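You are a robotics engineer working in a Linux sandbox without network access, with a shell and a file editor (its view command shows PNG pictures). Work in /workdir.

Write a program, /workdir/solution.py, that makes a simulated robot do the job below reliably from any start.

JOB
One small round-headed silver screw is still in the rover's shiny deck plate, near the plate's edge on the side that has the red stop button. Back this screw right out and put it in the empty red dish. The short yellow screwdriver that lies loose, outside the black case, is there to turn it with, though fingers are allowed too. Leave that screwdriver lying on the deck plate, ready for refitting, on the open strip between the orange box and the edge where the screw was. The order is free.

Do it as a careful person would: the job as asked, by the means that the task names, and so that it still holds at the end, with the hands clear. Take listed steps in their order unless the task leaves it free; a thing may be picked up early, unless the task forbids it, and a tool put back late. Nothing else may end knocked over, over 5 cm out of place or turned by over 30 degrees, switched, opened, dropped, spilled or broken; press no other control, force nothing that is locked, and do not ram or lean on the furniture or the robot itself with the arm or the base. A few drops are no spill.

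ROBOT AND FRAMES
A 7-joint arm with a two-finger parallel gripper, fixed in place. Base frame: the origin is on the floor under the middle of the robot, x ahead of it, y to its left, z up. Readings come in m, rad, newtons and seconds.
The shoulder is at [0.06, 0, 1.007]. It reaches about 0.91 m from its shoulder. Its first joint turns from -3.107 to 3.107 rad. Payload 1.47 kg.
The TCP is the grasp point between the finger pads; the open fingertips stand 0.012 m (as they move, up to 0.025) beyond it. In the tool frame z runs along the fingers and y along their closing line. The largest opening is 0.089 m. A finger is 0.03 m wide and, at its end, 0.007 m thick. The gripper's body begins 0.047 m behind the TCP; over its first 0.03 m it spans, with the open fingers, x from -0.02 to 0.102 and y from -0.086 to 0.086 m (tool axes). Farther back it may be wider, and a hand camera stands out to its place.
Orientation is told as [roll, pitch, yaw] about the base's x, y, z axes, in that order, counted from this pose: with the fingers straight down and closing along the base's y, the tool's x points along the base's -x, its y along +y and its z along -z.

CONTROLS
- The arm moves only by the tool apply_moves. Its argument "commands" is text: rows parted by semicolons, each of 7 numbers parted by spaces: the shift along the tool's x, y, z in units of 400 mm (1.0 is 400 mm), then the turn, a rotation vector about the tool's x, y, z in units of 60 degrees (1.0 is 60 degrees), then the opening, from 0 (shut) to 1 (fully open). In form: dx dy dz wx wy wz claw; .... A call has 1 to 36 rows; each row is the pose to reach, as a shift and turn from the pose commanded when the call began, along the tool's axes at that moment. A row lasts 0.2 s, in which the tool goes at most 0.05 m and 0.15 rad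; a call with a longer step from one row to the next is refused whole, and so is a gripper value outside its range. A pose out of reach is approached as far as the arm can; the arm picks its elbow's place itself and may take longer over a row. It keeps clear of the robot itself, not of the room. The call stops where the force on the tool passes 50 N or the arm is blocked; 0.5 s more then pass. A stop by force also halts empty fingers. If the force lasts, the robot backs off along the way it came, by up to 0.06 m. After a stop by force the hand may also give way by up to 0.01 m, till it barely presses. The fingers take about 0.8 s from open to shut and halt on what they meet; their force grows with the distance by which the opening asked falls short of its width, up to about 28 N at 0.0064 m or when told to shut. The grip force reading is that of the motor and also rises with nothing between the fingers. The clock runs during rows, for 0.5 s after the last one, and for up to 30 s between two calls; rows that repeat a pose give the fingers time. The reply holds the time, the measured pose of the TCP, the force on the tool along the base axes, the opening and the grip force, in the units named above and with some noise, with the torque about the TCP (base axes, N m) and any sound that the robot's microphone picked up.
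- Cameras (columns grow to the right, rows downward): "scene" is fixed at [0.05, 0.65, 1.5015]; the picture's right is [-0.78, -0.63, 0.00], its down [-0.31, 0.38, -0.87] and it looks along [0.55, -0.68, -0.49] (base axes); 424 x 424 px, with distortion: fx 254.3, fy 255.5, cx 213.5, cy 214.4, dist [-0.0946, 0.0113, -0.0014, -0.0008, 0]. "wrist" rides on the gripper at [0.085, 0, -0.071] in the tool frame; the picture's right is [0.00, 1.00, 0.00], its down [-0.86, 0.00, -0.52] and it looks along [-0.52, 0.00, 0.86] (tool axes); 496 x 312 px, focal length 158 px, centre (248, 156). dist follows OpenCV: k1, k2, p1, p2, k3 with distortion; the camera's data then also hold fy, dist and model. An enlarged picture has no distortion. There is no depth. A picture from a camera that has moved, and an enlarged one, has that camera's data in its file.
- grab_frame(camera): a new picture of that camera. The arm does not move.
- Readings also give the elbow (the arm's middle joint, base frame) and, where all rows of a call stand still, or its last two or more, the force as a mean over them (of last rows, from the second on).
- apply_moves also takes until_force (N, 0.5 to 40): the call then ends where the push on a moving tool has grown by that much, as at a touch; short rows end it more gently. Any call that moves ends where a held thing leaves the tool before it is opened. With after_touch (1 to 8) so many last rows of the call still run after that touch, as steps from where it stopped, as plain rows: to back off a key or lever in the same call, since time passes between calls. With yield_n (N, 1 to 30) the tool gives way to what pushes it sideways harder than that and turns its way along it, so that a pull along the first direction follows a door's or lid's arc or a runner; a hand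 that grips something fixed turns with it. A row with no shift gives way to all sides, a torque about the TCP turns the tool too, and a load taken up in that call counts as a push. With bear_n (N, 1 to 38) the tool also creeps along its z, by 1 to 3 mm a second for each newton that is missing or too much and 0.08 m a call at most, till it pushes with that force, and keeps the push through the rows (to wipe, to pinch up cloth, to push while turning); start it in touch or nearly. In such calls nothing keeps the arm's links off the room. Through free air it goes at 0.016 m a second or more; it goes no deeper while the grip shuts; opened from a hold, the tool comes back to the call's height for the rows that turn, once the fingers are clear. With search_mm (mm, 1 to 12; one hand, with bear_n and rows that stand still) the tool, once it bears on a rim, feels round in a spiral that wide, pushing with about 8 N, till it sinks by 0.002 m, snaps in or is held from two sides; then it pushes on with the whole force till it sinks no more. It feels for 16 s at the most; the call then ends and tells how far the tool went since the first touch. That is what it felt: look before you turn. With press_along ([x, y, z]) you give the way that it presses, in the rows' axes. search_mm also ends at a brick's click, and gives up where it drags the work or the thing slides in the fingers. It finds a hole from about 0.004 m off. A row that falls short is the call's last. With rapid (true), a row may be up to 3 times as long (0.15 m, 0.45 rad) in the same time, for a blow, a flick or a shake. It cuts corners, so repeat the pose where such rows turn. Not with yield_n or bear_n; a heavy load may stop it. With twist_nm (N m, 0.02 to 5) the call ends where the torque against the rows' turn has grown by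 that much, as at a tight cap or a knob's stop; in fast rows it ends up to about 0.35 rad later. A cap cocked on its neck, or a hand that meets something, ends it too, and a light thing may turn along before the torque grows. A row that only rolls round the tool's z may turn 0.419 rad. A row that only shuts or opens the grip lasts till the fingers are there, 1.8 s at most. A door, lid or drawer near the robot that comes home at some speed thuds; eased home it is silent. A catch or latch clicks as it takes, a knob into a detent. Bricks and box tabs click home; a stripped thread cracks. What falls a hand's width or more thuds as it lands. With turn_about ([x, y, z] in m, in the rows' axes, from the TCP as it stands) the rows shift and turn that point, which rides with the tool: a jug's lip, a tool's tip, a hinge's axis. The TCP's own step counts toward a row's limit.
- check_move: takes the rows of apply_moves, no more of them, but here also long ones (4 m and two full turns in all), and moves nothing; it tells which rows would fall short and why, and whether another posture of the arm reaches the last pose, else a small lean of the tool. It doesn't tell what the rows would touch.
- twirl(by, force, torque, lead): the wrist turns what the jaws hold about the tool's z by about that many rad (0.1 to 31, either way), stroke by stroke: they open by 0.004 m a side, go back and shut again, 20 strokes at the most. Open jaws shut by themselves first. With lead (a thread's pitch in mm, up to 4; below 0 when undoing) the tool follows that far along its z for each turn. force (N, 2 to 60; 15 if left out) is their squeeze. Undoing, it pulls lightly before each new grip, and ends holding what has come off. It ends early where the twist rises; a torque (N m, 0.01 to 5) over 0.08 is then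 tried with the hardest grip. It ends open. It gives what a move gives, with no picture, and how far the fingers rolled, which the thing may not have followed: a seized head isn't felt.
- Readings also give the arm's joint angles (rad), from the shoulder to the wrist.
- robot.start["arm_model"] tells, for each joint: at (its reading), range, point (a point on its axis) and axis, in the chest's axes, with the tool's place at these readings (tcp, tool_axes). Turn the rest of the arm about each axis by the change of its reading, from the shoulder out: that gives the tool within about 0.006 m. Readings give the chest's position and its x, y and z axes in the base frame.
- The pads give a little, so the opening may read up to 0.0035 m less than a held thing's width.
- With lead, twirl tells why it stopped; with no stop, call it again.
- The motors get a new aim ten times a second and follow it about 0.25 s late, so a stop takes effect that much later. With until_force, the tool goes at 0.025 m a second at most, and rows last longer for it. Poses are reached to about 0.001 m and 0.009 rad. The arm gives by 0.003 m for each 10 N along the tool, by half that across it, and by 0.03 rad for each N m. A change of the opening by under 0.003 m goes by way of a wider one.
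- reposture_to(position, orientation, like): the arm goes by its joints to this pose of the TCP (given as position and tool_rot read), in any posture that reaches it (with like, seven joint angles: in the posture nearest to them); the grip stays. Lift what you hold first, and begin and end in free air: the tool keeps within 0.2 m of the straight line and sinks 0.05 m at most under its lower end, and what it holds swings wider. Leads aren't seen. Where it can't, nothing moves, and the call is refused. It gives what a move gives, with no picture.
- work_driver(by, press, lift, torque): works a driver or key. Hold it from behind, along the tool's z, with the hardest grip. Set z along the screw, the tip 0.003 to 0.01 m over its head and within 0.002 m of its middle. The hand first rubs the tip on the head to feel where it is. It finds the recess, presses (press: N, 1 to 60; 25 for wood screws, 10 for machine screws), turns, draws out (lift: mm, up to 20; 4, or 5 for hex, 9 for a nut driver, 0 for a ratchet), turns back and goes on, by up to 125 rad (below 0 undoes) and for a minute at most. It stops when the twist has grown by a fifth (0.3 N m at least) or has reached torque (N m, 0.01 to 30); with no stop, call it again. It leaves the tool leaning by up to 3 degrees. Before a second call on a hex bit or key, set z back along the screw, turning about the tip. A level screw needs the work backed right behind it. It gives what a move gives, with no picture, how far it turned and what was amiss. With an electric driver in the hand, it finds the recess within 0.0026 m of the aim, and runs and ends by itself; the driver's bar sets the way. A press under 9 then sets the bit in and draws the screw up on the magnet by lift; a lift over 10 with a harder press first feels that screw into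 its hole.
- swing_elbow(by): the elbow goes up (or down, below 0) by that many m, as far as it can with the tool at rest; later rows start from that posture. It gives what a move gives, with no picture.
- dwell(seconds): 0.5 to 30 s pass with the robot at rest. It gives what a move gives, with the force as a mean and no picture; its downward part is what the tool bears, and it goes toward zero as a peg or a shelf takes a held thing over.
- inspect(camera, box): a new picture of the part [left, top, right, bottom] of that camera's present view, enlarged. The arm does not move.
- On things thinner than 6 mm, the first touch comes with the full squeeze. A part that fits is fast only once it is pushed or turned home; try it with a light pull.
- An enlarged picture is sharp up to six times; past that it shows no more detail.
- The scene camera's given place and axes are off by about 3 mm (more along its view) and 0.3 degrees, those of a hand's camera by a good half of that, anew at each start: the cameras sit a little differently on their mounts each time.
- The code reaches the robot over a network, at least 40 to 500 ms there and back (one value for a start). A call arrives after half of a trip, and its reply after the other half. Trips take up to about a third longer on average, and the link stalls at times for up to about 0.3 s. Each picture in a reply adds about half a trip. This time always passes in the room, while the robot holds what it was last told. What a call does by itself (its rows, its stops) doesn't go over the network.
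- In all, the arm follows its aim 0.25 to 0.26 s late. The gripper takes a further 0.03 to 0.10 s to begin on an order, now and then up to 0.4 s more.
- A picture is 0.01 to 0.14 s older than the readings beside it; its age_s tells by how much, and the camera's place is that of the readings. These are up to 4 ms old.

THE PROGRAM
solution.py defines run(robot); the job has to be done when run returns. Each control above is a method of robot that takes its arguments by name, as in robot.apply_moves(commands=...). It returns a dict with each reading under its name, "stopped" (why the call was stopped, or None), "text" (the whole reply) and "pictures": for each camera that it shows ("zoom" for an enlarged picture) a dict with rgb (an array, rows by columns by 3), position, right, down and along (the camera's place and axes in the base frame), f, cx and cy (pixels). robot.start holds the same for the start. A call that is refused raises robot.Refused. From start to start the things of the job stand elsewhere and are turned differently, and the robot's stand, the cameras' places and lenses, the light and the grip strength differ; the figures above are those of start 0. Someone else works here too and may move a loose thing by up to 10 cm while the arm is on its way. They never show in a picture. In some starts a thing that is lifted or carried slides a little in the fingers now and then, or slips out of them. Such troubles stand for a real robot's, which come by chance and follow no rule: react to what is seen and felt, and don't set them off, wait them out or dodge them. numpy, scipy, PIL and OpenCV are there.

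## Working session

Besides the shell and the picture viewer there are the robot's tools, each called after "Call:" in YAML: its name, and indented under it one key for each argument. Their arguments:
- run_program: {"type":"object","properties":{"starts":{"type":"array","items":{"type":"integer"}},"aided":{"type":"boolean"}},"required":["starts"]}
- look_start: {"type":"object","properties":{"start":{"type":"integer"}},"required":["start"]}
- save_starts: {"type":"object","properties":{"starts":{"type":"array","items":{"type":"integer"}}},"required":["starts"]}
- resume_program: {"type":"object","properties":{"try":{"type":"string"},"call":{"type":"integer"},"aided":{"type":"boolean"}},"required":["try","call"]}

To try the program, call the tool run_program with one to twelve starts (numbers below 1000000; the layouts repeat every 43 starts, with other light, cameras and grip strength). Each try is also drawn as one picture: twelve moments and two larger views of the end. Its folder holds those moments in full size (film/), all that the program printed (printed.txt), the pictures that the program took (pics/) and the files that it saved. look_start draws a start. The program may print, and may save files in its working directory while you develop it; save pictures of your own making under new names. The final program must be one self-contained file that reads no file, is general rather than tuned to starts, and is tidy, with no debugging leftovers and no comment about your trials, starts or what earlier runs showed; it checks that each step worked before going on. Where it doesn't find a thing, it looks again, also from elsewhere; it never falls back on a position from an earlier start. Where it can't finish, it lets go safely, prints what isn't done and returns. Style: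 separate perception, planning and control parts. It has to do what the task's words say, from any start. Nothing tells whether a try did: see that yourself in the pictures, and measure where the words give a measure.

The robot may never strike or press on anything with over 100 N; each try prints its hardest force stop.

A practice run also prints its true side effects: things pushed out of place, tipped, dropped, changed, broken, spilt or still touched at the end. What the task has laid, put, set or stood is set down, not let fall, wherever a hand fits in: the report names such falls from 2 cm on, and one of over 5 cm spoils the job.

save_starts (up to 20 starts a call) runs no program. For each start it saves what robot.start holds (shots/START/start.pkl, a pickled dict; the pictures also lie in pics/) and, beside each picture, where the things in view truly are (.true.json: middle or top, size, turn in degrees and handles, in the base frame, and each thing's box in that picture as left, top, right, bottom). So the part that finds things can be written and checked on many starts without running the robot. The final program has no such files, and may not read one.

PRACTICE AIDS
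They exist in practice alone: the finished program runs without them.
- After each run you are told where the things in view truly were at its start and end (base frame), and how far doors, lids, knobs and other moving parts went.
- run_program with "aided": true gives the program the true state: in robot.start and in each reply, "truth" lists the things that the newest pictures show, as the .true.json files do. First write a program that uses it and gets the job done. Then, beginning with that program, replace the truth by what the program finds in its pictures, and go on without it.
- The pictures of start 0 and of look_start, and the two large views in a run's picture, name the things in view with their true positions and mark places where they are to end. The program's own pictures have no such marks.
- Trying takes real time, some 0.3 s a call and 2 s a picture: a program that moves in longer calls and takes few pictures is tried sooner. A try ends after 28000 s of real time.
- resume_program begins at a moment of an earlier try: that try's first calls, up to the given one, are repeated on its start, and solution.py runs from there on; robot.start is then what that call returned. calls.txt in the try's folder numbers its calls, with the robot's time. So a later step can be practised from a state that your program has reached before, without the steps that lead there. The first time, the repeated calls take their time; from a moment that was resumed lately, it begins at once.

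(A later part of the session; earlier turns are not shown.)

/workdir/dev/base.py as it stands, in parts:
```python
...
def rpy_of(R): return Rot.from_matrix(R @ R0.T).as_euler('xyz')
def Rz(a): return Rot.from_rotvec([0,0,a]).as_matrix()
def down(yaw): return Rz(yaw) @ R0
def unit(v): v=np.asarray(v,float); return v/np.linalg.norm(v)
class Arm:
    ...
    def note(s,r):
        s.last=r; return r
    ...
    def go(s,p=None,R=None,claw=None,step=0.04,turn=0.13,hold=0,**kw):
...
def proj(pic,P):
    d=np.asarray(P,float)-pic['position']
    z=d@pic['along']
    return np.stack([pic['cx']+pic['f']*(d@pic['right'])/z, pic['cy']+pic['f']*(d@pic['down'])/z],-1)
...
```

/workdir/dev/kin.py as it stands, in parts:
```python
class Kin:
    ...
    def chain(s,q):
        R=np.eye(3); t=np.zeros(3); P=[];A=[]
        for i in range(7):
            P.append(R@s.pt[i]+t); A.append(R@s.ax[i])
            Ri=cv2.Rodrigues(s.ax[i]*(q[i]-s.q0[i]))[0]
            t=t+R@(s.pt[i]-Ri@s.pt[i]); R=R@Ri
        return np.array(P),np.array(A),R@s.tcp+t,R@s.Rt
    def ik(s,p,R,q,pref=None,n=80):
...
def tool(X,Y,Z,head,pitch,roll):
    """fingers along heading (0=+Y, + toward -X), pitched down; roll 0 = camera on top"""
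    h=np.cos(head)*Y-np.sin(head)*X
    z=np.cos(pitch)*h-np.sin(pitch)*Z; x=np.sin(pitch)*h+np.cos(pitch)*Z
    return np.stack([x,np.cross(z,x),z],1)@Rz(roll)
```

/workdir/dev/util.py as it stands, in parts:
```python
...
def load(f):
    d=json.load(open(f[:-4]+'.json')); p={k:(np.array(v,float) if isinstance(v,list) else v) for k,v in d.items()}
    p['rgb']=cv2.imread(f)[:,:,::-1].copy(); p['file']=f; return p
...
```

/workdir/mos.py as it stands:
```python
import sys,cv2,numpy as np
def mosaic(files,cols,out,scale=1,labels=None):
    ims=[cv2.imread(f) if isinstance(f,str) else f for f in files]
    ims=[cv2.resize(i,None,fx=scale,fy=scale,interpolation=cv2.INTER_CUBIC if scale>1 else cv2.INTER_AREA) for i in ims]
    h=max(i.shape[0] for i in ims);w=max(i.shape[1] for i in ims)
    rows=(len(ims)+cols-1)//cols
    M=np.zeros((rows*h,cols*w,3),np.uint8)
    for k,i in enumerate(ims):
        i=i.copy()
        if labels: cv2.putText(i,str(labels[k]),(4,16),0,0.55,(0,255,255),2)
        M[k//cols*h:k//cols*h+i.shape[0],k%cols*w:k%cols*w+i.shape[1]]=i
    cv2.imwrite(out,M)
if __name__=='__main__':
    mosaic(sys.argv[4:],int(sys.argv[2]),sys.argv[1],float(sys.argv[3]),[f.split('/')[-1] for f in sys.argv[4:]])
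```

View /workdir/tmp/a.png

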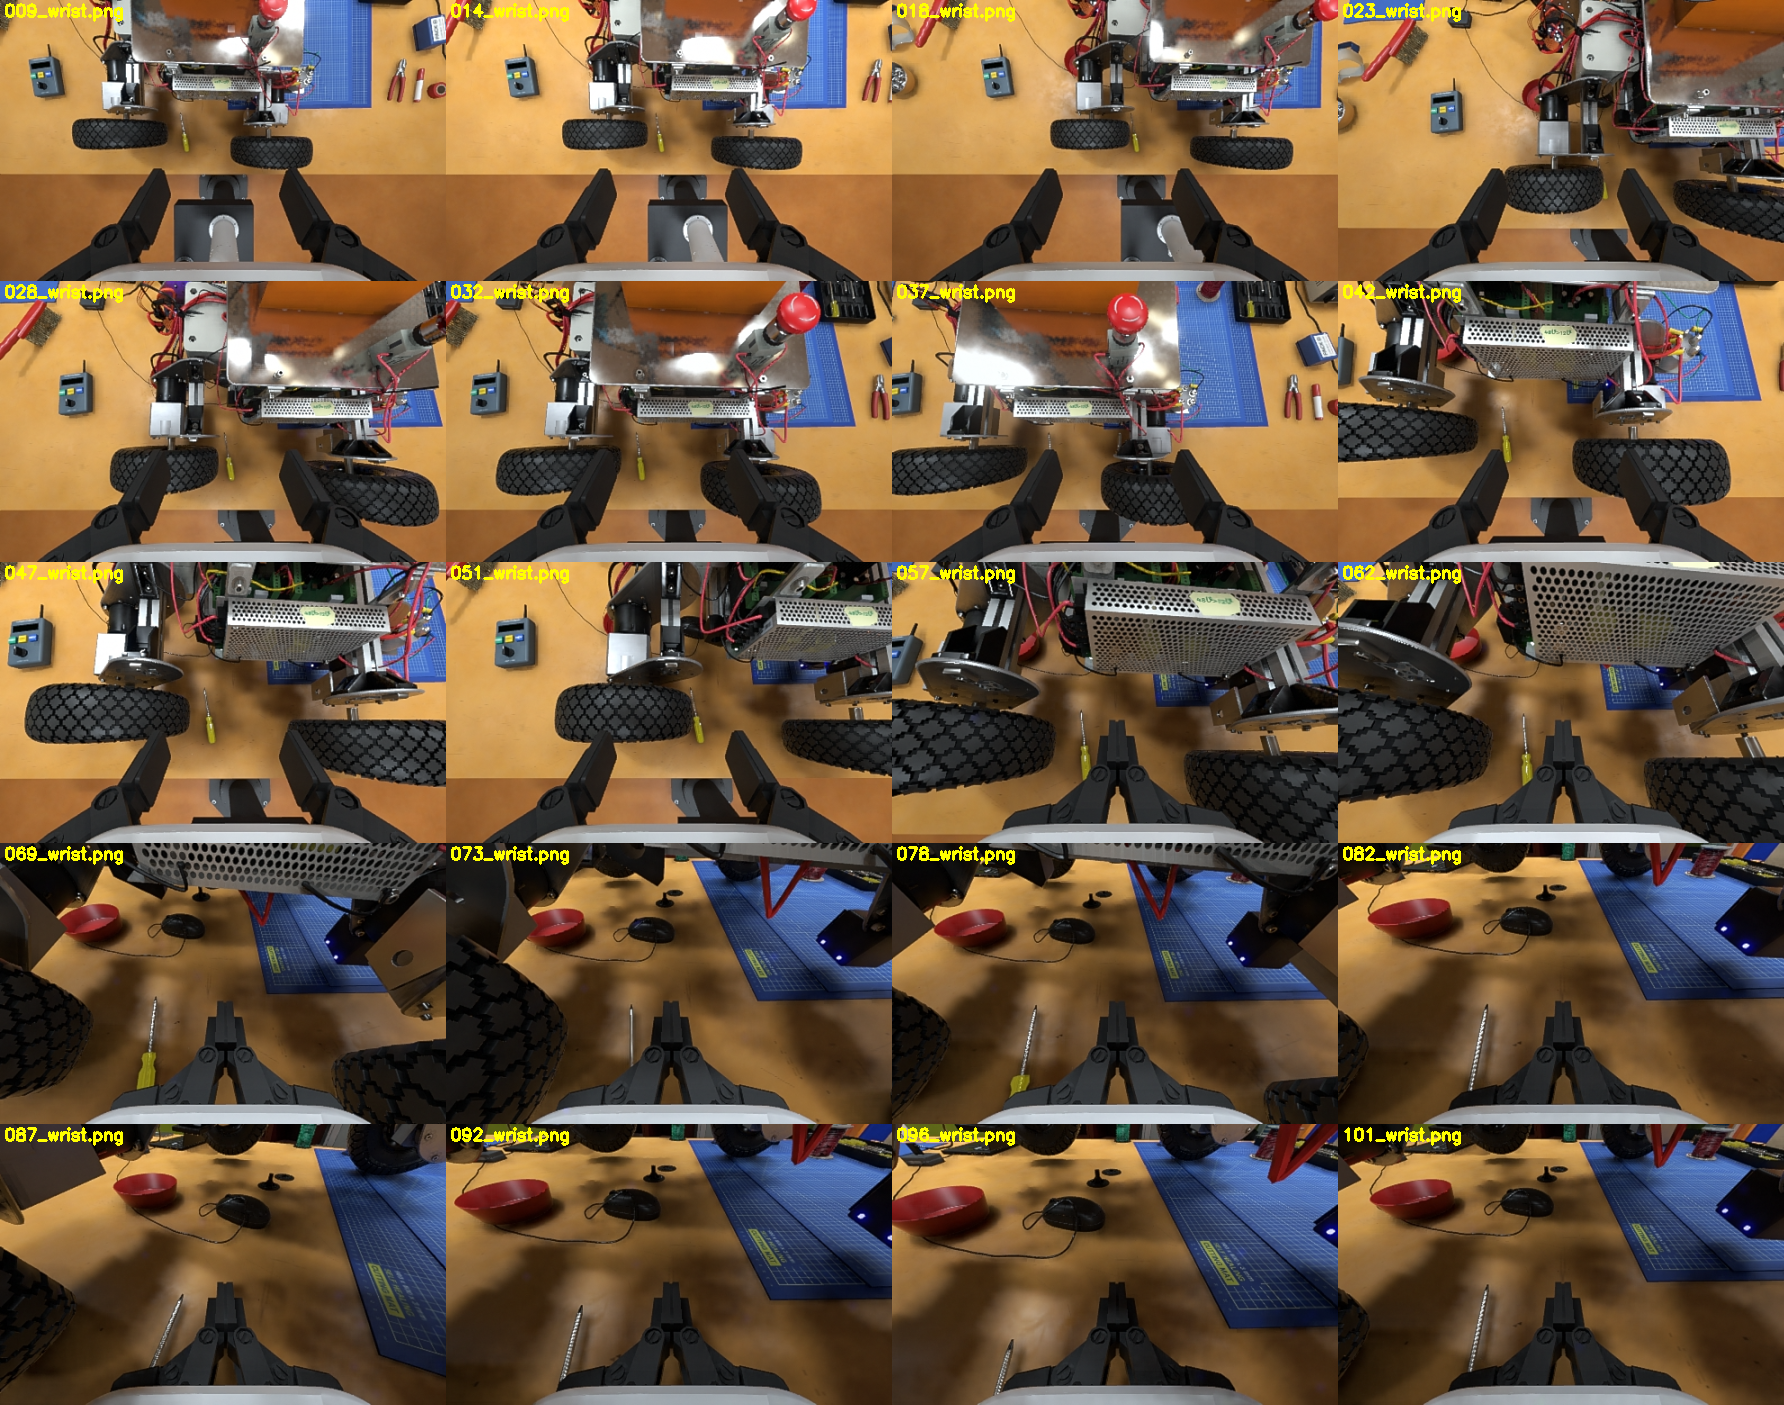

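View /workdir/tmp/b.png

```text
The path /workdir/tmp/b.png does not exist. Please provide a valid path.
```

View /workdir/tmp/a.png

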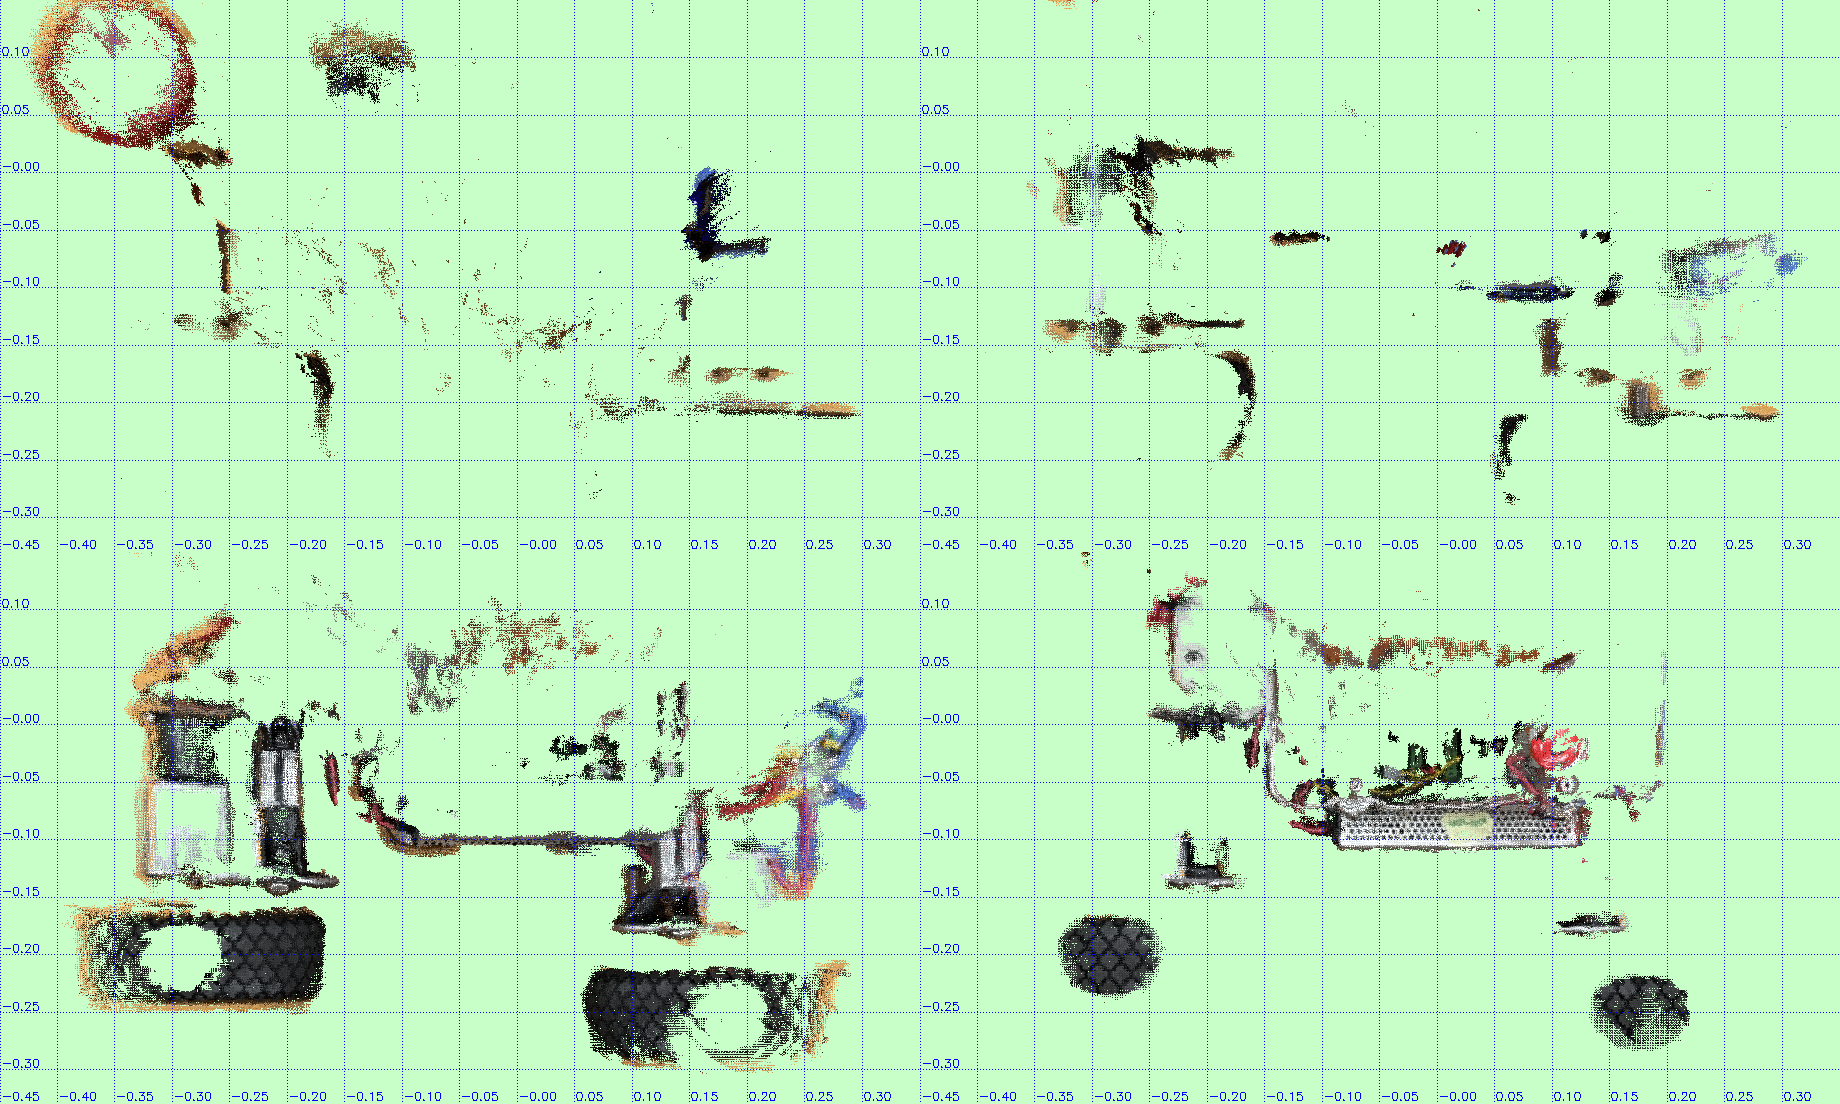

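View /workdir/tmp/b.png

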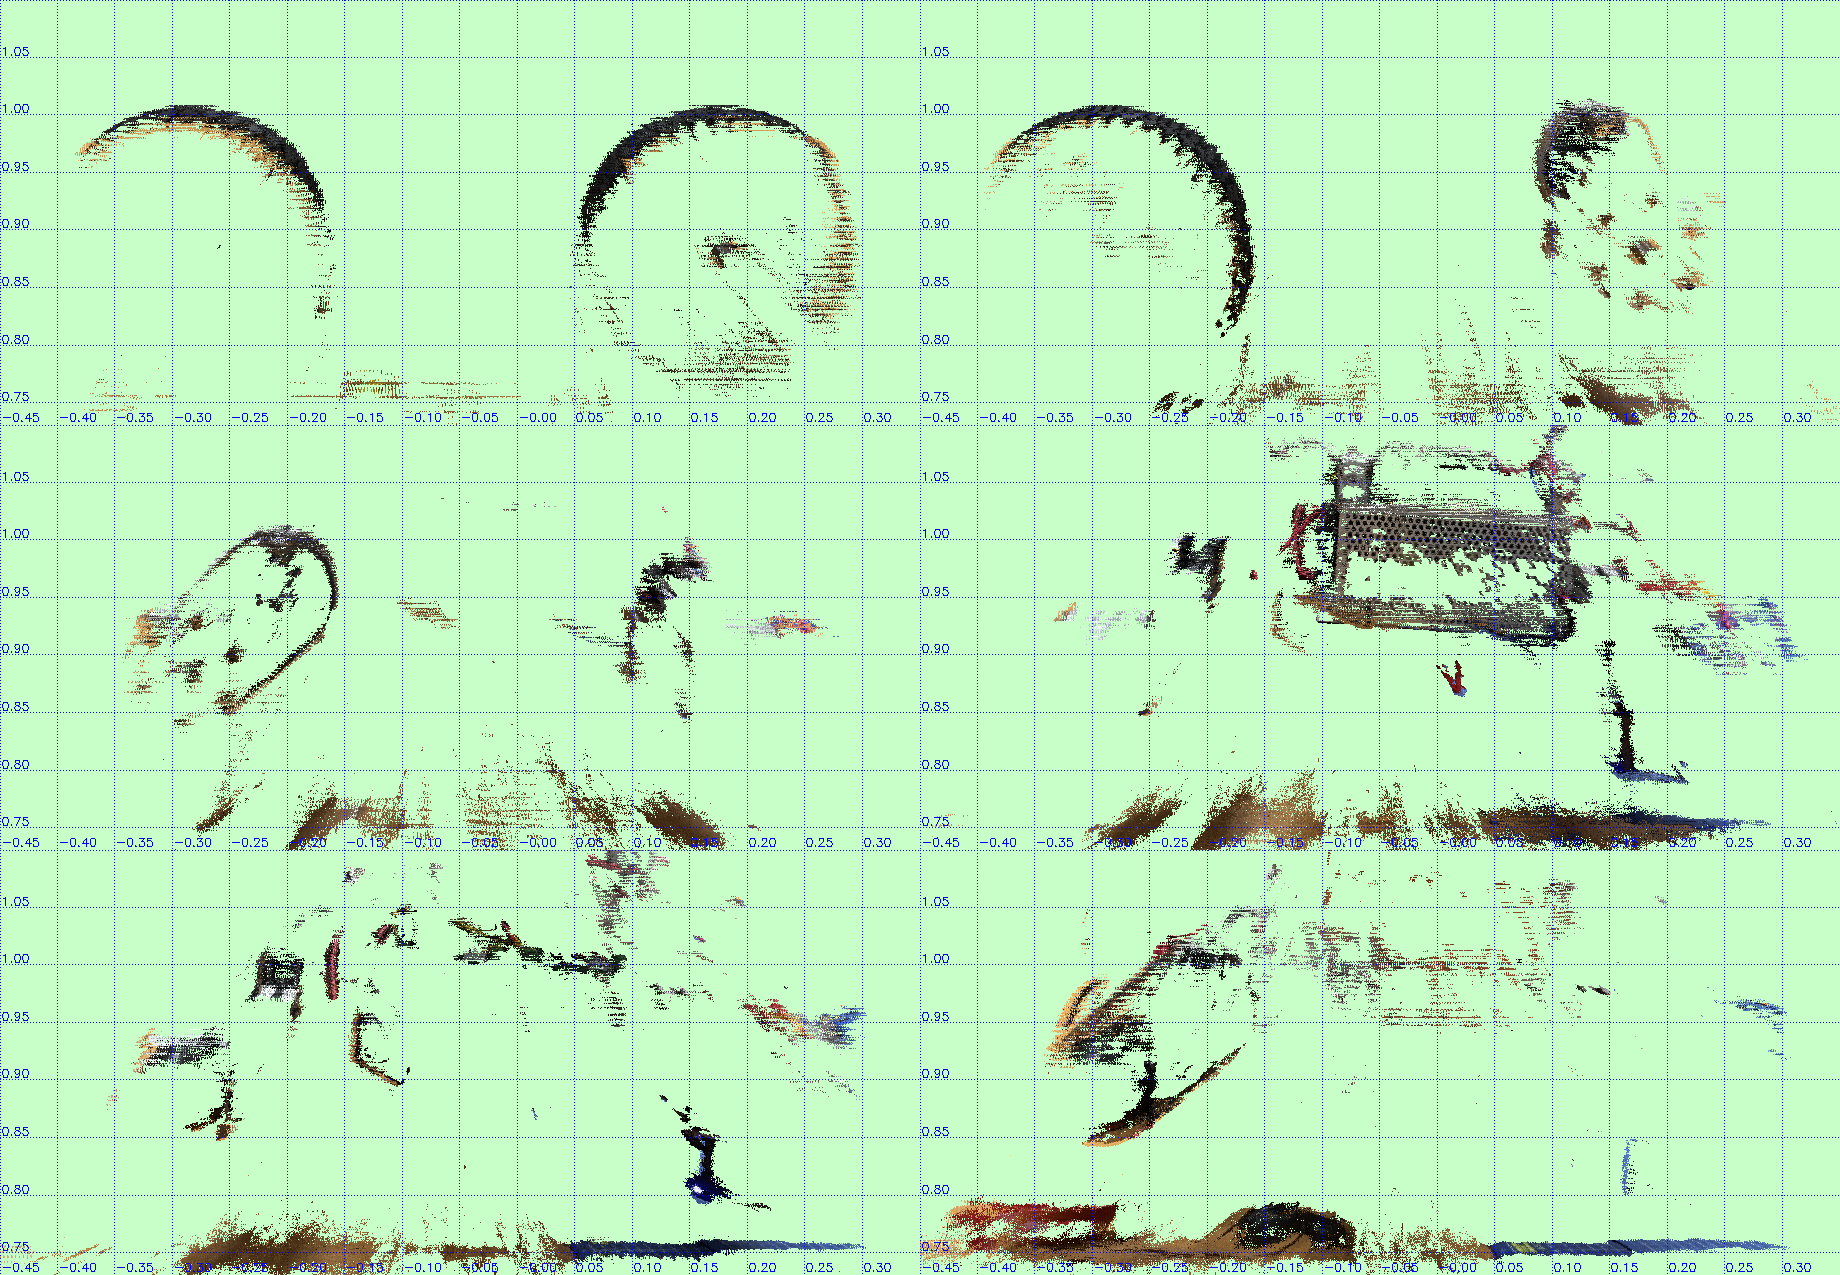

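```bash
cd /workdir; cat > dev/e3.py <<'E'
def run(robot):
    a=Arm(robot); k=Kin(robot.start); cam=robot.start['pictures']['scene']; log=[]
    D=np.radians
    def rep(p,R,q0=None):
        q,e=k.ik(p,R,a.last['joint angles'] if q0 is None else q0,lambda q:-q*[0,0,1,0,0,0,0])
        try: a.note(robot.reposture_to(position=list(map(float,p)),orientation=list(map(float,rpy_of(R))),like=list(map(float,q))))
        except robot.Refused as ex: print('REFUSED',ex); return False
        a.p,a.R=p,R; return True
    def shot(P,w):
        u,v=proj(cam,P); u=np.clip(u,w,424-w); v=np.clip(v,w,424-w)
        r=robot.inspect(camera='scene',box=[float(u-w),float(v-w),float(u+w),float(v+w)])
        log.append((r['pictures']['zoom'],r['joint angles'],r['width'],r['position'],r['tool_rot']))
    p=np.array([0.33,0.2,1.2]); v=unit(p-cam['position']); z=unit(np.array([0,0,-1.])-v*(-v[2])); s=np.cross(z,v)
    for claw in (1.0,0.1):
        a.go(claw=claw,hold=4)
        for ang in (0,90,180):
            R=np.stack([v,np.cross(z,v),z],1)@Rz(D(ang))
            if rep(p,R,[0.5,0,0,2,0,1.5,D(ang)-1]): shot(p-0.06*z,75)
    shot(p-0.25*z,140)
    a.go(np.array([0.36,0.08,1.15]),down(np.pi))
    X=np.array([0,-1.,0]);Y=np.array([1.,0,0]);Z=np.array([0,0,1.])
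    for q0,pp,pt in (([0,0,0,2.5,0,0.5,0],[0.45,0.08,1.1],45),([0,0,0,2.5,0,-0.5,0],[0.52,0.08,1.0],25),([0,0,0,2.5,0,-0.5,0],[0.52,0.08,0.85],25)):
        if rep(np.array(pp),tool(X,Y,Z,0,D(pt),0),q0): shot(np.array([0.28,0.05,1.05]),110)
    pickle.dump(log,open('log.pkl','wb'))
E
cat dev/base.py dev/kin.py dev/e3.py > solution.py
```

```text
(no output)
```

Call:
run_program:
  starts: [8]

```text
start 8: the program crashed; ended at 8 s after 3 calls; force stops 0; side effects: none; picture: runs/009_start8/film.png
truly, at the start (base frame, m): red parts dish middle [0.581, 0.091, 0.767], turned -38.0 degrees; short cross screwdriver middle [0.407, 0.153, 0.76], turned 47.0 degrees; rover deck top [0.716, 0.031, 1.068], turned -90.0 degrees
truly, at the end (base frame, m): red parts dish middle [0.581, 0.091, 0.767], turned -38.0 degrees; short cross screwdriver middle [0.407, 0.153, 0.76], turned 47.0 degrees; rover deck top [0.716, 0.031, 1.068], turned -90.0 degrees; front port wheel middle [0.519, 0.32, 0.878], turned to 2.3 degrees (shut 0.0, open 360.0); helix antenna middle [0.745, 0.082, 1.324], turned -90.0 degrees
truly, parts that move: front port wheel turns from 0 (shut) to 360 (open) degrees: 2.3 at the start, 2.3 to 2.3 on the way, 2.3 at the end
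Traceback (most recent call last):
  File "solution.py", line 100, in run
    if rep(p,R,[0.5,0,0,2,0,1.5,D(ang)-1]): shot(p-0.06*z,75)
                                            ~~~~^^^^^^^^^^^^^
  File "solution.py", line 94, in shot
    log.append((r['pictures']['zoom'],r['joint angles'],r['width'],r['position'],r['tool_rot']))
                                      ~^^^^^^^^^^^^^^^^
KeyError: 'joint angles'
```

```bash
cd /workdir; R=$(ls -d runs/* | tail -1); ls $R; cut -c1-190 $R/printed.txt | head -60; python3 mos.py tmp/a.png 4 1 $(ls $R/pics/*zoom.png)
```

```text
calls.txt
film
film.png
pics
printed.txt
solution.py
Traceback (most recent call last):
  File "solution.py", line 100, in run
    if rep(p,R,[0.5,0,0,2,0,1.5,D(ang)-1]): shot(p-0.06*z,75)
                                            ~~~~^^^^^^^^^^^^^
  File "solution.py", line 94, in shot
    log.append((r['pictures']['zoom'],r['joint angles'],r['width'],r['position'],r['tool_rot']))
                                      ~^^^^^^^^^^^^^^^^
KeyError: 'joint angles'
```

View /workdir/tmp/a.png

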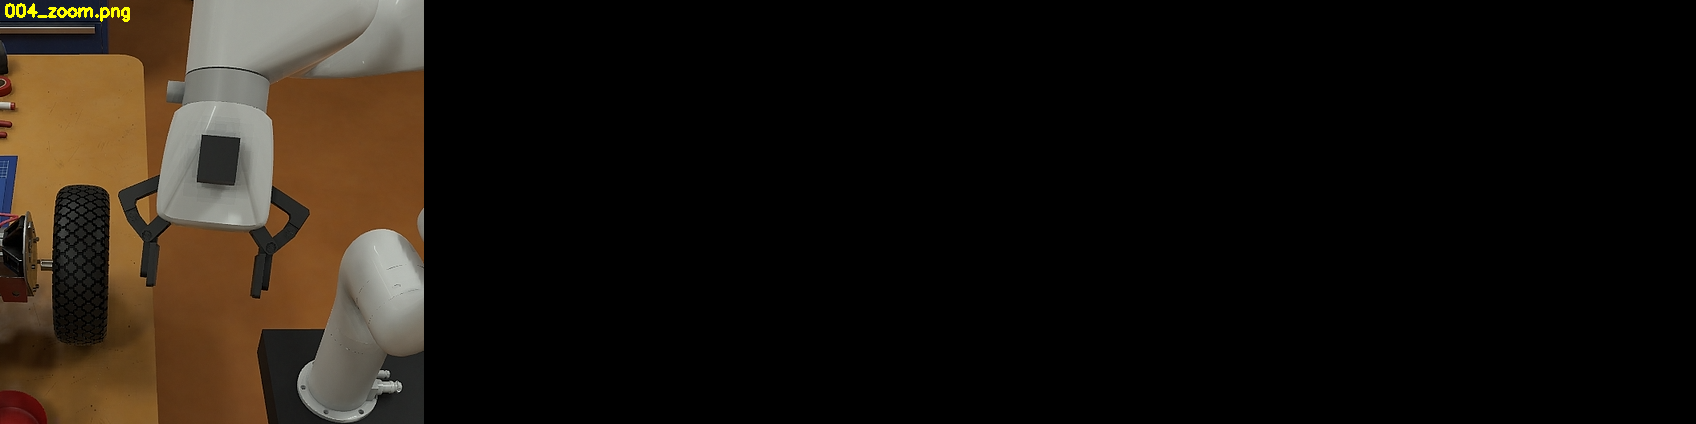

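```bash
cd /workdir; sed -i "s/log.append((r\['pictures'\]\['zoom'\],r\['joint angles'\],r\['width'\],r\['position'\],r\['tool_rot'\]))/l=a.last; log.append((r['pictures']['zoom'],l['joint angles'],l['width'],l['position'],l['tool_rot']))/" dev/e3.py; cat dev/base.py dev/kin.py dev/e3.py > solution.py
```

```text
(no output)
```

Call:
run_program:
  starts: [8]
  aided: true

```text
start 8: the program ran to its end; ended at 40 s after 20 calls; force stops 0; side effects: none; picture: runs/010_start8/film.png
truly, at the start (base frame, m): red parts dish middle [0.581, 0.091, 0.767], turned -38.0 degrees; short cross screwdriver middle [0.407, 0.153, 0.76], turned 47.0 degrees; rover deck top [0.716, 0.031, 1.068], turned -90.0 degrees
truly, at the end (base frame, m): red parts dish middle [0.581, 0.091, 0.767], turned -38.0 degrees; short cross screwdriver middle [0.407, 0.153, 0.76], turned 47.0 degrees; rover deck top [0.716, 0.031, 1.068], turned -90.0 degrees; rear port wheel middle [0.469, -0.148, 0.878], turned to -4.7 degrees (shut 0.0, open 360.0); front port wheel middle [0.519, 0.32, 0.878], turned to 2.3 degrees (shut 0.0, open 360.0); computer mouse middle [0.807, 0.163, 0.769], turned -106.0 degrees; rover middle [0.823, 0.05, 1.053], turned -90.0 degrees; red stop button middle [0.702, -0.071, 1.138], slid to 0.0 (shut 0.0, open 0.006)
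truly, parts that move: front port wheel turns from 0 (shut) to 360 (open) degrees: 2.3 at the start, 2.3 to 2.3 on the way, 2.3 at the end; rear port wheel turns from 0 (shut) to 360 (open) degrees: -4.7 at the start, -4.7 to -4.7 on the way, -4.7 at the end; red stop button slides from 0 (shut) to 6 (open) mm: 0 at the start, 0 to 0 on the way, 0 at the end; camera wing knob turns from -90 (shut) to 0 (open) degrees: -0 at the start, -0 to -0 on the way, -0 at the end; black cable loop slides from 0 (shut) to 18 (open) mm: -0 at the start, -0 to -0 on the way, -0 at the end; orange box lid turns from 6 (shut) to 118 (open) degrees: 5.8 at the start, 5.8 to 5.8 on the way, 5.8 at the end; camera head turns from 0 (shut) to 50 (open) degrees: -0 at the start, -0 to -0 on the way, -0 at the end
REFUSED it found no way there; nothing moved
REFUSED it found no way there; nothing moved
```

```bash
cd /workdir; R=$(ls -d runs/* | tail -1); ls $R; cut -c1-190 $R/printed.txt | head -60; python3 mos.py tmp/a.png 4 1 $(ls $R/pics/*zoom.png)
```

```text
calls.txt
film
film.png
log.pkl
pics
printed.txt
solution.py
REFUSED it found no way there; nothing moved
REFUSED it found no way there; nothing moved
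```

View /workdir/tmp/a.png

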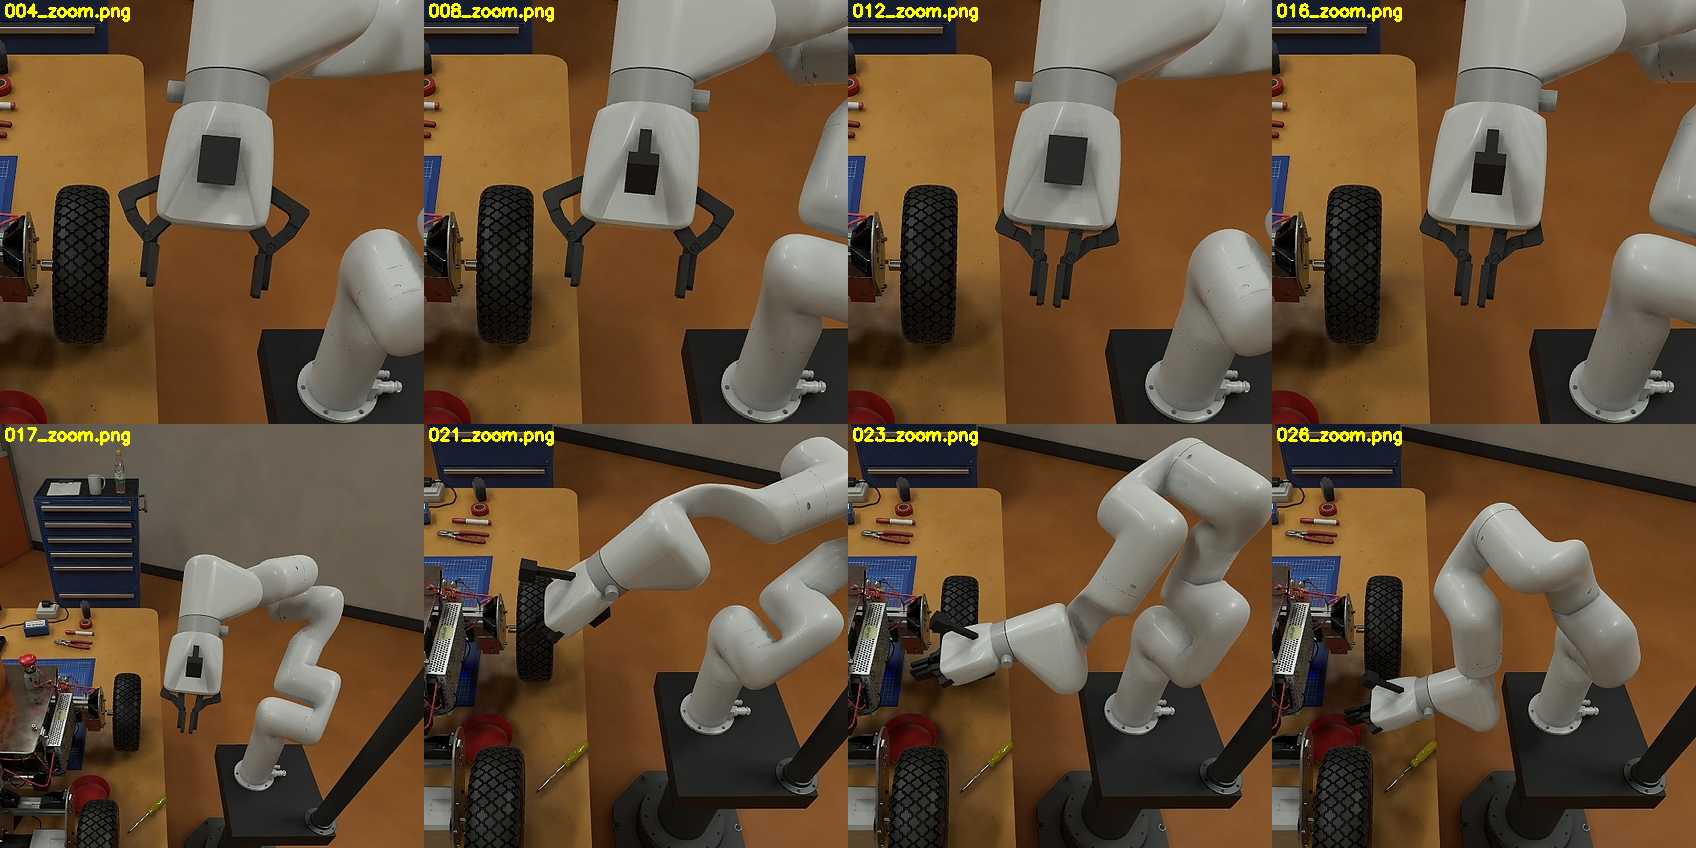

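```bash
cd /workdir; cat > dev/e3.py <<'E'
def run(robot):
    a=Arm(robot); k=Kin(robot.start); cam=robot.start['pictures']['scene']; log=[]
    rng=np.random.default_rng(1)
    def repq(q):
        P,A,p,R=k.chain(q)
        try: a.note(robot.reposture_to(position=list(map(float,p)),orientation=list(map(float,rpy_of(R))),like=list(map(float,q))))
        except robot.Refused as ex: print('REFUSED',np.round(q,2),ex); return False
        a.p,a.R=p,R; return True
    def shot(P,w):
        u,v=proj(cam,P); u=np.clip(u,w,424-w); v=np.clip(v,w,424-w)
        r=robot.inspect(camera='scene',box=[float(u-w),float(v-w),float(u+w),float(v+w)])
        l=a.last; log.append((r['pictures']['zoom'],l['joint angles'],l['width'],l['position'],l['tool_rot']))
    a.go(claw=0.1,hold=4)
    q=np.array(a.last['joint angles']); n=0
    for it in range(200000):
        q2=np.clip(q+rng.uniform(-1,1,7)*[0.4,0.3,0.6,0.3,0.9,0.6,1.1],k.lim[:,0]+0.3,k.lim[:,1]-0.3)
        P,A,p,R=k.chain(q2); mid=(p+P[4])/2
        if np.linalg.norm(mid-[0.28,0.33,1.07])>0.1 or P[3][2]<1.05 or max(p[0],P[4][0],P[6][0])>0.39 or min(p[2],P[4][2],P[6][2])<0.95 or np.hypot(p[0]-0.06,p[1])<0.27: continue
        if not repq(q2): continue
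        q=q2; shot(mid,88); n+=1
        if n>=32: break
    pickle.dump(log,open('log.pkl','wb'))
E
cat dev/base.py dev/kin.py dev/e3.py > solution.py
```

```text
(no output)
```

Call:
run_program:
  starts: [8]
  aided: true

```text
start 8: the program ran to its end; ended at 3 s after 1 calls; force stops 0; side effects: none; picture: runs/011_start8/film.png
truly, at the start (base frame, m): red parts dish middle [0.581, 0.091, 0.767], turned -38.0 degrees; short cross screwdriver middle [0.407, 0.153, 0.76], turned 47.0 degrees; rover deck top [0.716, 0.031, 1.068], turned -90.0 degrees
truly, at the end (base frame, m): red parts dish middle [0.581, 0.091, 0.767], turned -38.0 degrees; short cross screwdriver middle [0.407, 0.153, 0.76], turned 47.0 degrees; rover deck top [0.716, 0.031, 1.068], turned -90.0 degrees
```

```bash
cd /workdir; R=$(ls -d runs/* | tail -1); cut -c1-190 $R/printed.txt | head -60; python3 mos.py tmp/a.png 8 0.5 $(ls $R/pics/*zoom.png)
```

```text
ls: cannot access 'runs/011_start8/pics/*zoom.png': No such file or directory
Traceback (most recent call last):
  File "/workdir/mos.py", line 14, in <module>
    mosaic(sys.argv[4:],int(sys.argv[2]),sys.argv[1],float(sys.argv[3]),[f.split('/')[-1] for f in sys.argv[4:]])
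    ~~~~~~^^^^^^^^^^^^^^^^^^^^^^^^^^^^^^^^^^^^^^^^^^^^^^^^^^^^^^^^^^^^^^^^^^^^^^^^^^^^^^^^^^^^^^^^^^^^^^^^^^^^^^^
  File "/workdir/mos.py", line 5, in mosaic
    h=max(i.shape[0] for i in ims);w=max(i.shape[1] for i in ims)
ValueError: max() iterable argument is empty
```

View /workdir/tmp/a.png

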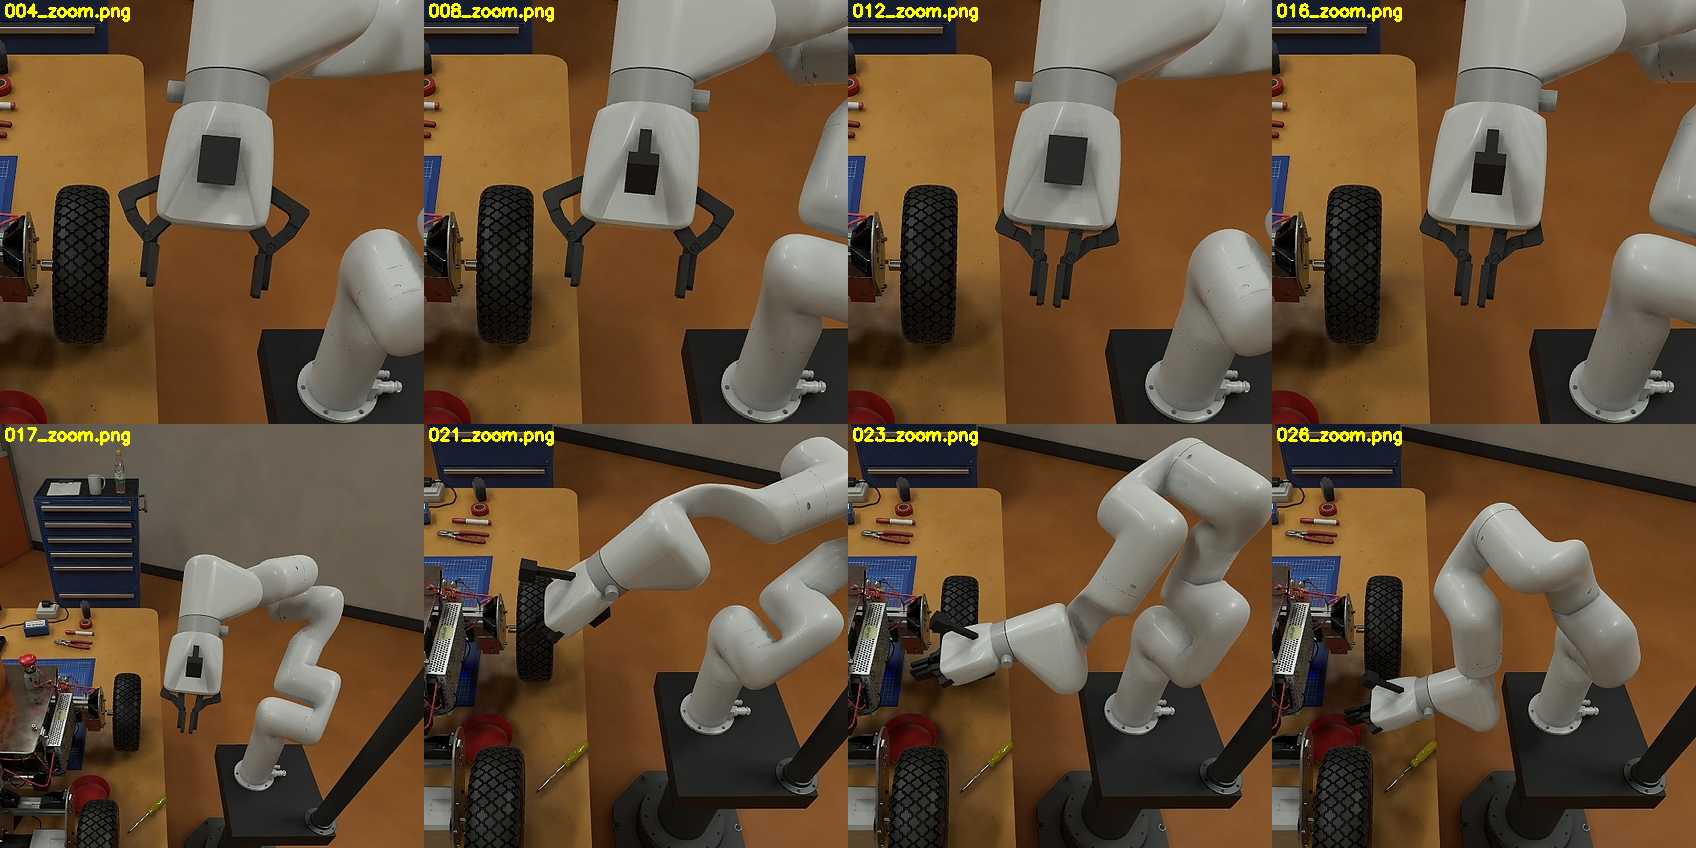

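```bash
cd /workdir; cat > dev/t1.py <<'E'
st=pickle.load(open('shots/8/start.pkl','rb')); k=Kin(st); rng=np.random.default_rng(1)
q=np.array(st['joint angles']); Q=[]
P,A,p,R=k.chain(q)
for it in range(4000):
    R2=Rot.from_rotvec(rng.normal(size=3)*0.55).as_matrix()@R@Rz(rng.uniform(-1,1))
    p2=np.array([0.27,0.36,1.12])+0.1*R2[:,2]+rng.uniform(-.04,.04,3)
    if R2[2,2]>0.2: continue
    q2,e=k.ik(p2,R2,q+rng.normal(size=7)*0.2,n=30)
    P,A,p,Rr=k.chain(q2)
    if e>1e-3 or P[3][2]<1.1 or max(p[0],P[4][0],P[6][0])>0.42 or min(p[2],P[4][2],P[6][2])<0.97 or np.hypot(p[0]-0.06,p[1])<0.27 or np.abs(q2-q).max()>1.3 or np.abs(q2-q)[4:].max()<0.6 or np.hypot(P[4][0]-.06,P[4][1])<0.22 or (np.abs(q2-k.lim.T)<0.15).any(): continue
    q=q2;R=R2;Q.append(q.round(3).tolist())
    if len(Q)>=32:break
print(len(Q),it); open('tmp/Q.py','w').write('Q='+repr(Q)+'\n'); print(np.array(Q).round(1))
E
cat dev/base.py dev/kin.py dev/t1.py > tmp/t.py; python3 tmp/t.py
python3 - <<'E'
s=open('dev/e3.py').read()
i=s.index("    q=np.array(a.last"); s=s[:i]+'''    for q in Q:
        P,A,p,R=k.chain(q)
        if repq(q): shot((p+P[4])/2,88)
    pickle.dump(log,open('log.pkl','wb'))
'''
open('dev/e3.py','w').write(s)
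E
cat dev/base.py dev/kin.py tmp/Q.py dev/e3.py > solution.py
```

```text
32 92
[[ 1.2 -0.3 -0.1  2.2 -0.6  1.1 -1.7]
 [ 0.8 -0.5  0.4  2.4 -0.6  0.7 -0.7]
 [ 0.7  0.1  0.6  1.9 -0.7  1.7 -0. ]
 [ 1.   0.7  0.4  1.1 -0.7  2.8 -0.5]
 [ 1.2  0.5 -0.2  1.4  0.3  2.5 -0.3]
 [ 1.5  0.2 -0.3  1.8 -0.5  1.9 -0.7]
 [ 1.2 -0.5 -0.   2.4 -0.9  0.9  0.6]
 [ 1.3 -0.3  0.   2.3 -1.1  1.4 -0.3]
 [ 1.2  0.3  0.1  1.6 -0.5  2.4 -0.9]
 [ 1.2  0.4 -0.1  1.3 -0.1  2.3  0.2]
 [ 1.5  0.3 -0.4  1.6 -0.2  2.3  1.2]
 [ 1.7  0.5 -0.6  1.6 -0.3  2.5  2.2]
 [ 1.3  0.7 -0.3  1.  -0.2  2.6  1.4]
 [ 1.8  0.1 -0.7  1.7 -0.2  1.9  2.4]
 [ 1.7  0.6 -1.   1.4  0.4  2.4  2.5]
 [ 1.4  0.5 -0.7  1.4  0.3  2.6  1.6]
 [ 2.   0.3 -1.4  2.1  1.5  2.1  2.3]
 [ 1.5  0.7 -1.   1.4  0.7  2.8  2.1]
 [ 1.8  0.6 -1.1  1.3  0.3  2.3  1.1]
 [ 2.5 -0.5 -1.2  1.9 -0.1  1.9  0.3]
 [ 2.2 -0.3 -1.2  1.9 -0.1  1.5  1.2]
 [ 1.9 -0.1 -0.7  1.9 -0.6  1.5  2. ]
 [ 1.7 -0.2 -0.4  2.3 -1.2  1.5  2.7]
 [ 1.7 -0.1 -0.4  2.3 -1.3  1.2  1.5]
 [ 1.9 -0.6 -0.7  2.5 -0.7  0.6  0.4]
 [ 2.  -0.4 -0.8  2.6  0.2 -0.3  1.3]
 [ 2.3 -0.1 -1.3  2.6  0.  -0.9  1.9]
 [ 1.9 -0.4 -0.9  2.8 -0.3 -0.8  0.9]
 [ 1.6  0.1 -0.8  2.6 -0.7 -1.1  0.2]
 [ 1.4  0.  -0.8  2.2 -1.6 -1.1  0.2]
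 [ 1.3 -0.3 -0.7  2.5 -1.5 -0.4  0.6]
 [ 1.3  0.1 -0.7  2.2 -1.7 -0.9 -0.2]]
```

Call:
run_program:
  starts: [8]
  aided: true

```text
start 8: the program ran to its end; ended at 98 s after 65 calls; force stops 0; side effects: none; picture: runs/012_start8/film.png
truly, at the start (base frame, m): red parts dish middle [0.581, 0.091, 0.767], turned -38.0 degrees; short cross screwdriver middle [0.407, 0.153, 0.76], turned 47.0 degrees; rover deck top [0.716, 0.031, 1.068], turned -90.0 degrees
truly, at the end (base frame, m): red parts dish middle [0.581, 0.091, 0.767], turned -38.0 degrees; short cross screwdriver middle [0.407, 0.153, 0.76], turned 47.0 degrees; rover deck top [0.716, 0.031, 1.068], turned -90.0 degrees; front port wheel middle [0.519, 0.32, 0.878], turned to 2.3 degrees (shut 0.0, open 360.0)
truly, parts that move: front port wheel turns from 0 (shut) to 360 (open) degrees: 2.3 at the start, 2.3 to 2.3 on the way, 2.3 at the end
```

```bash
cd /workdir; R=$(ls -d runs/* | tail -1); cut -c1-190 $R/printed.txt | head -60; cat > dev/t2.py <<'E'
import sys
st=pickle.load(open('shots/8/start.pkl','rb')); k=Kin(st)
log=pickle.load(open(sys.argv[1]+'/log.pkl','rb'))+[l for l in pickle.load(open('runs/010_start8/log.pkl','rb')) if l[2]<0.02]
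def frames(q):
    R=np.eye(3); t=np.zeros(3); out=[]
    for i in range(7):
        Ri=cv2.Rodrigues(k.ax[i]*(q[i]-k.q0[i]))[0]
        t=t+R@(k.pt[i]-Ri@k.pt[i]); R=R@Ri; out.append((R.copy(),t.copy()))
    return out
F0=frames(np.zeros(7)); P0,_,tcp0,R00=k.chain(np.zeros(7))
from dev.ortho import ortho
ims=[]
for link,cen,half,res in ((6,tcp0-[0,0,0.07],(0.13,0.09,0.11),0.002),(5,P0[5]+[-0.04,0,0.02],(0.13,0.13,0.11),0.003),(4,P0[5]+[0,0,-0.07],(0.13,0.13,0.15),0.003)):
    G=np.stack(np.meshgrid(*[np.arange(-h,h,res) for h in half],indexing='ij'),-1).reshape(-1,3)+cen
    Rl,tl=F0[link]; L=(G-tl)@Rl; miss=np.zeros(len(G))
    for pic,q,w,p,rot in log:
        R,t=frames(q)[link]; uv=proj(pic,L@R.T+t).astype(int)
        hsv=cv2.cvtColor(pic['rgb'],cv2.COLOR_RGB2HSV); bg=(hsv[...,1]>130)&(hsv[...,2]>50)
        ok=(uv>=0).all(1)&(uv<424).all(1); miss[ok]+=bg[uv[ok,1],uv[ok,0]]
    S=G[miss<=1]
    S=(S-tcp0)@R00 if link==6 else S-P0[5]
    c=((cen-tcp0)@R00 if link==6 else cen-P0[5])
    np.save(f'tmp/hull{link}.npy',S)
    col=np.zeros((len(S),3),np.uint8)
    row=[ortho(S,col,ax,[(c[i]-0.15,c[i]+0.15) for i in ax],1700) for ax in((0,2),(1,2),(0,1))]
    ims.append(np.hstack([r[:508,:508] for r in row]))
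cv2.imwrite('tmp/a.png',np.vstack(ims))
E
cat dev/base.py dev/kin.py dev/t2.py > t.py; python3 t.py $R; rm t.py
```

```text
(no output)
```

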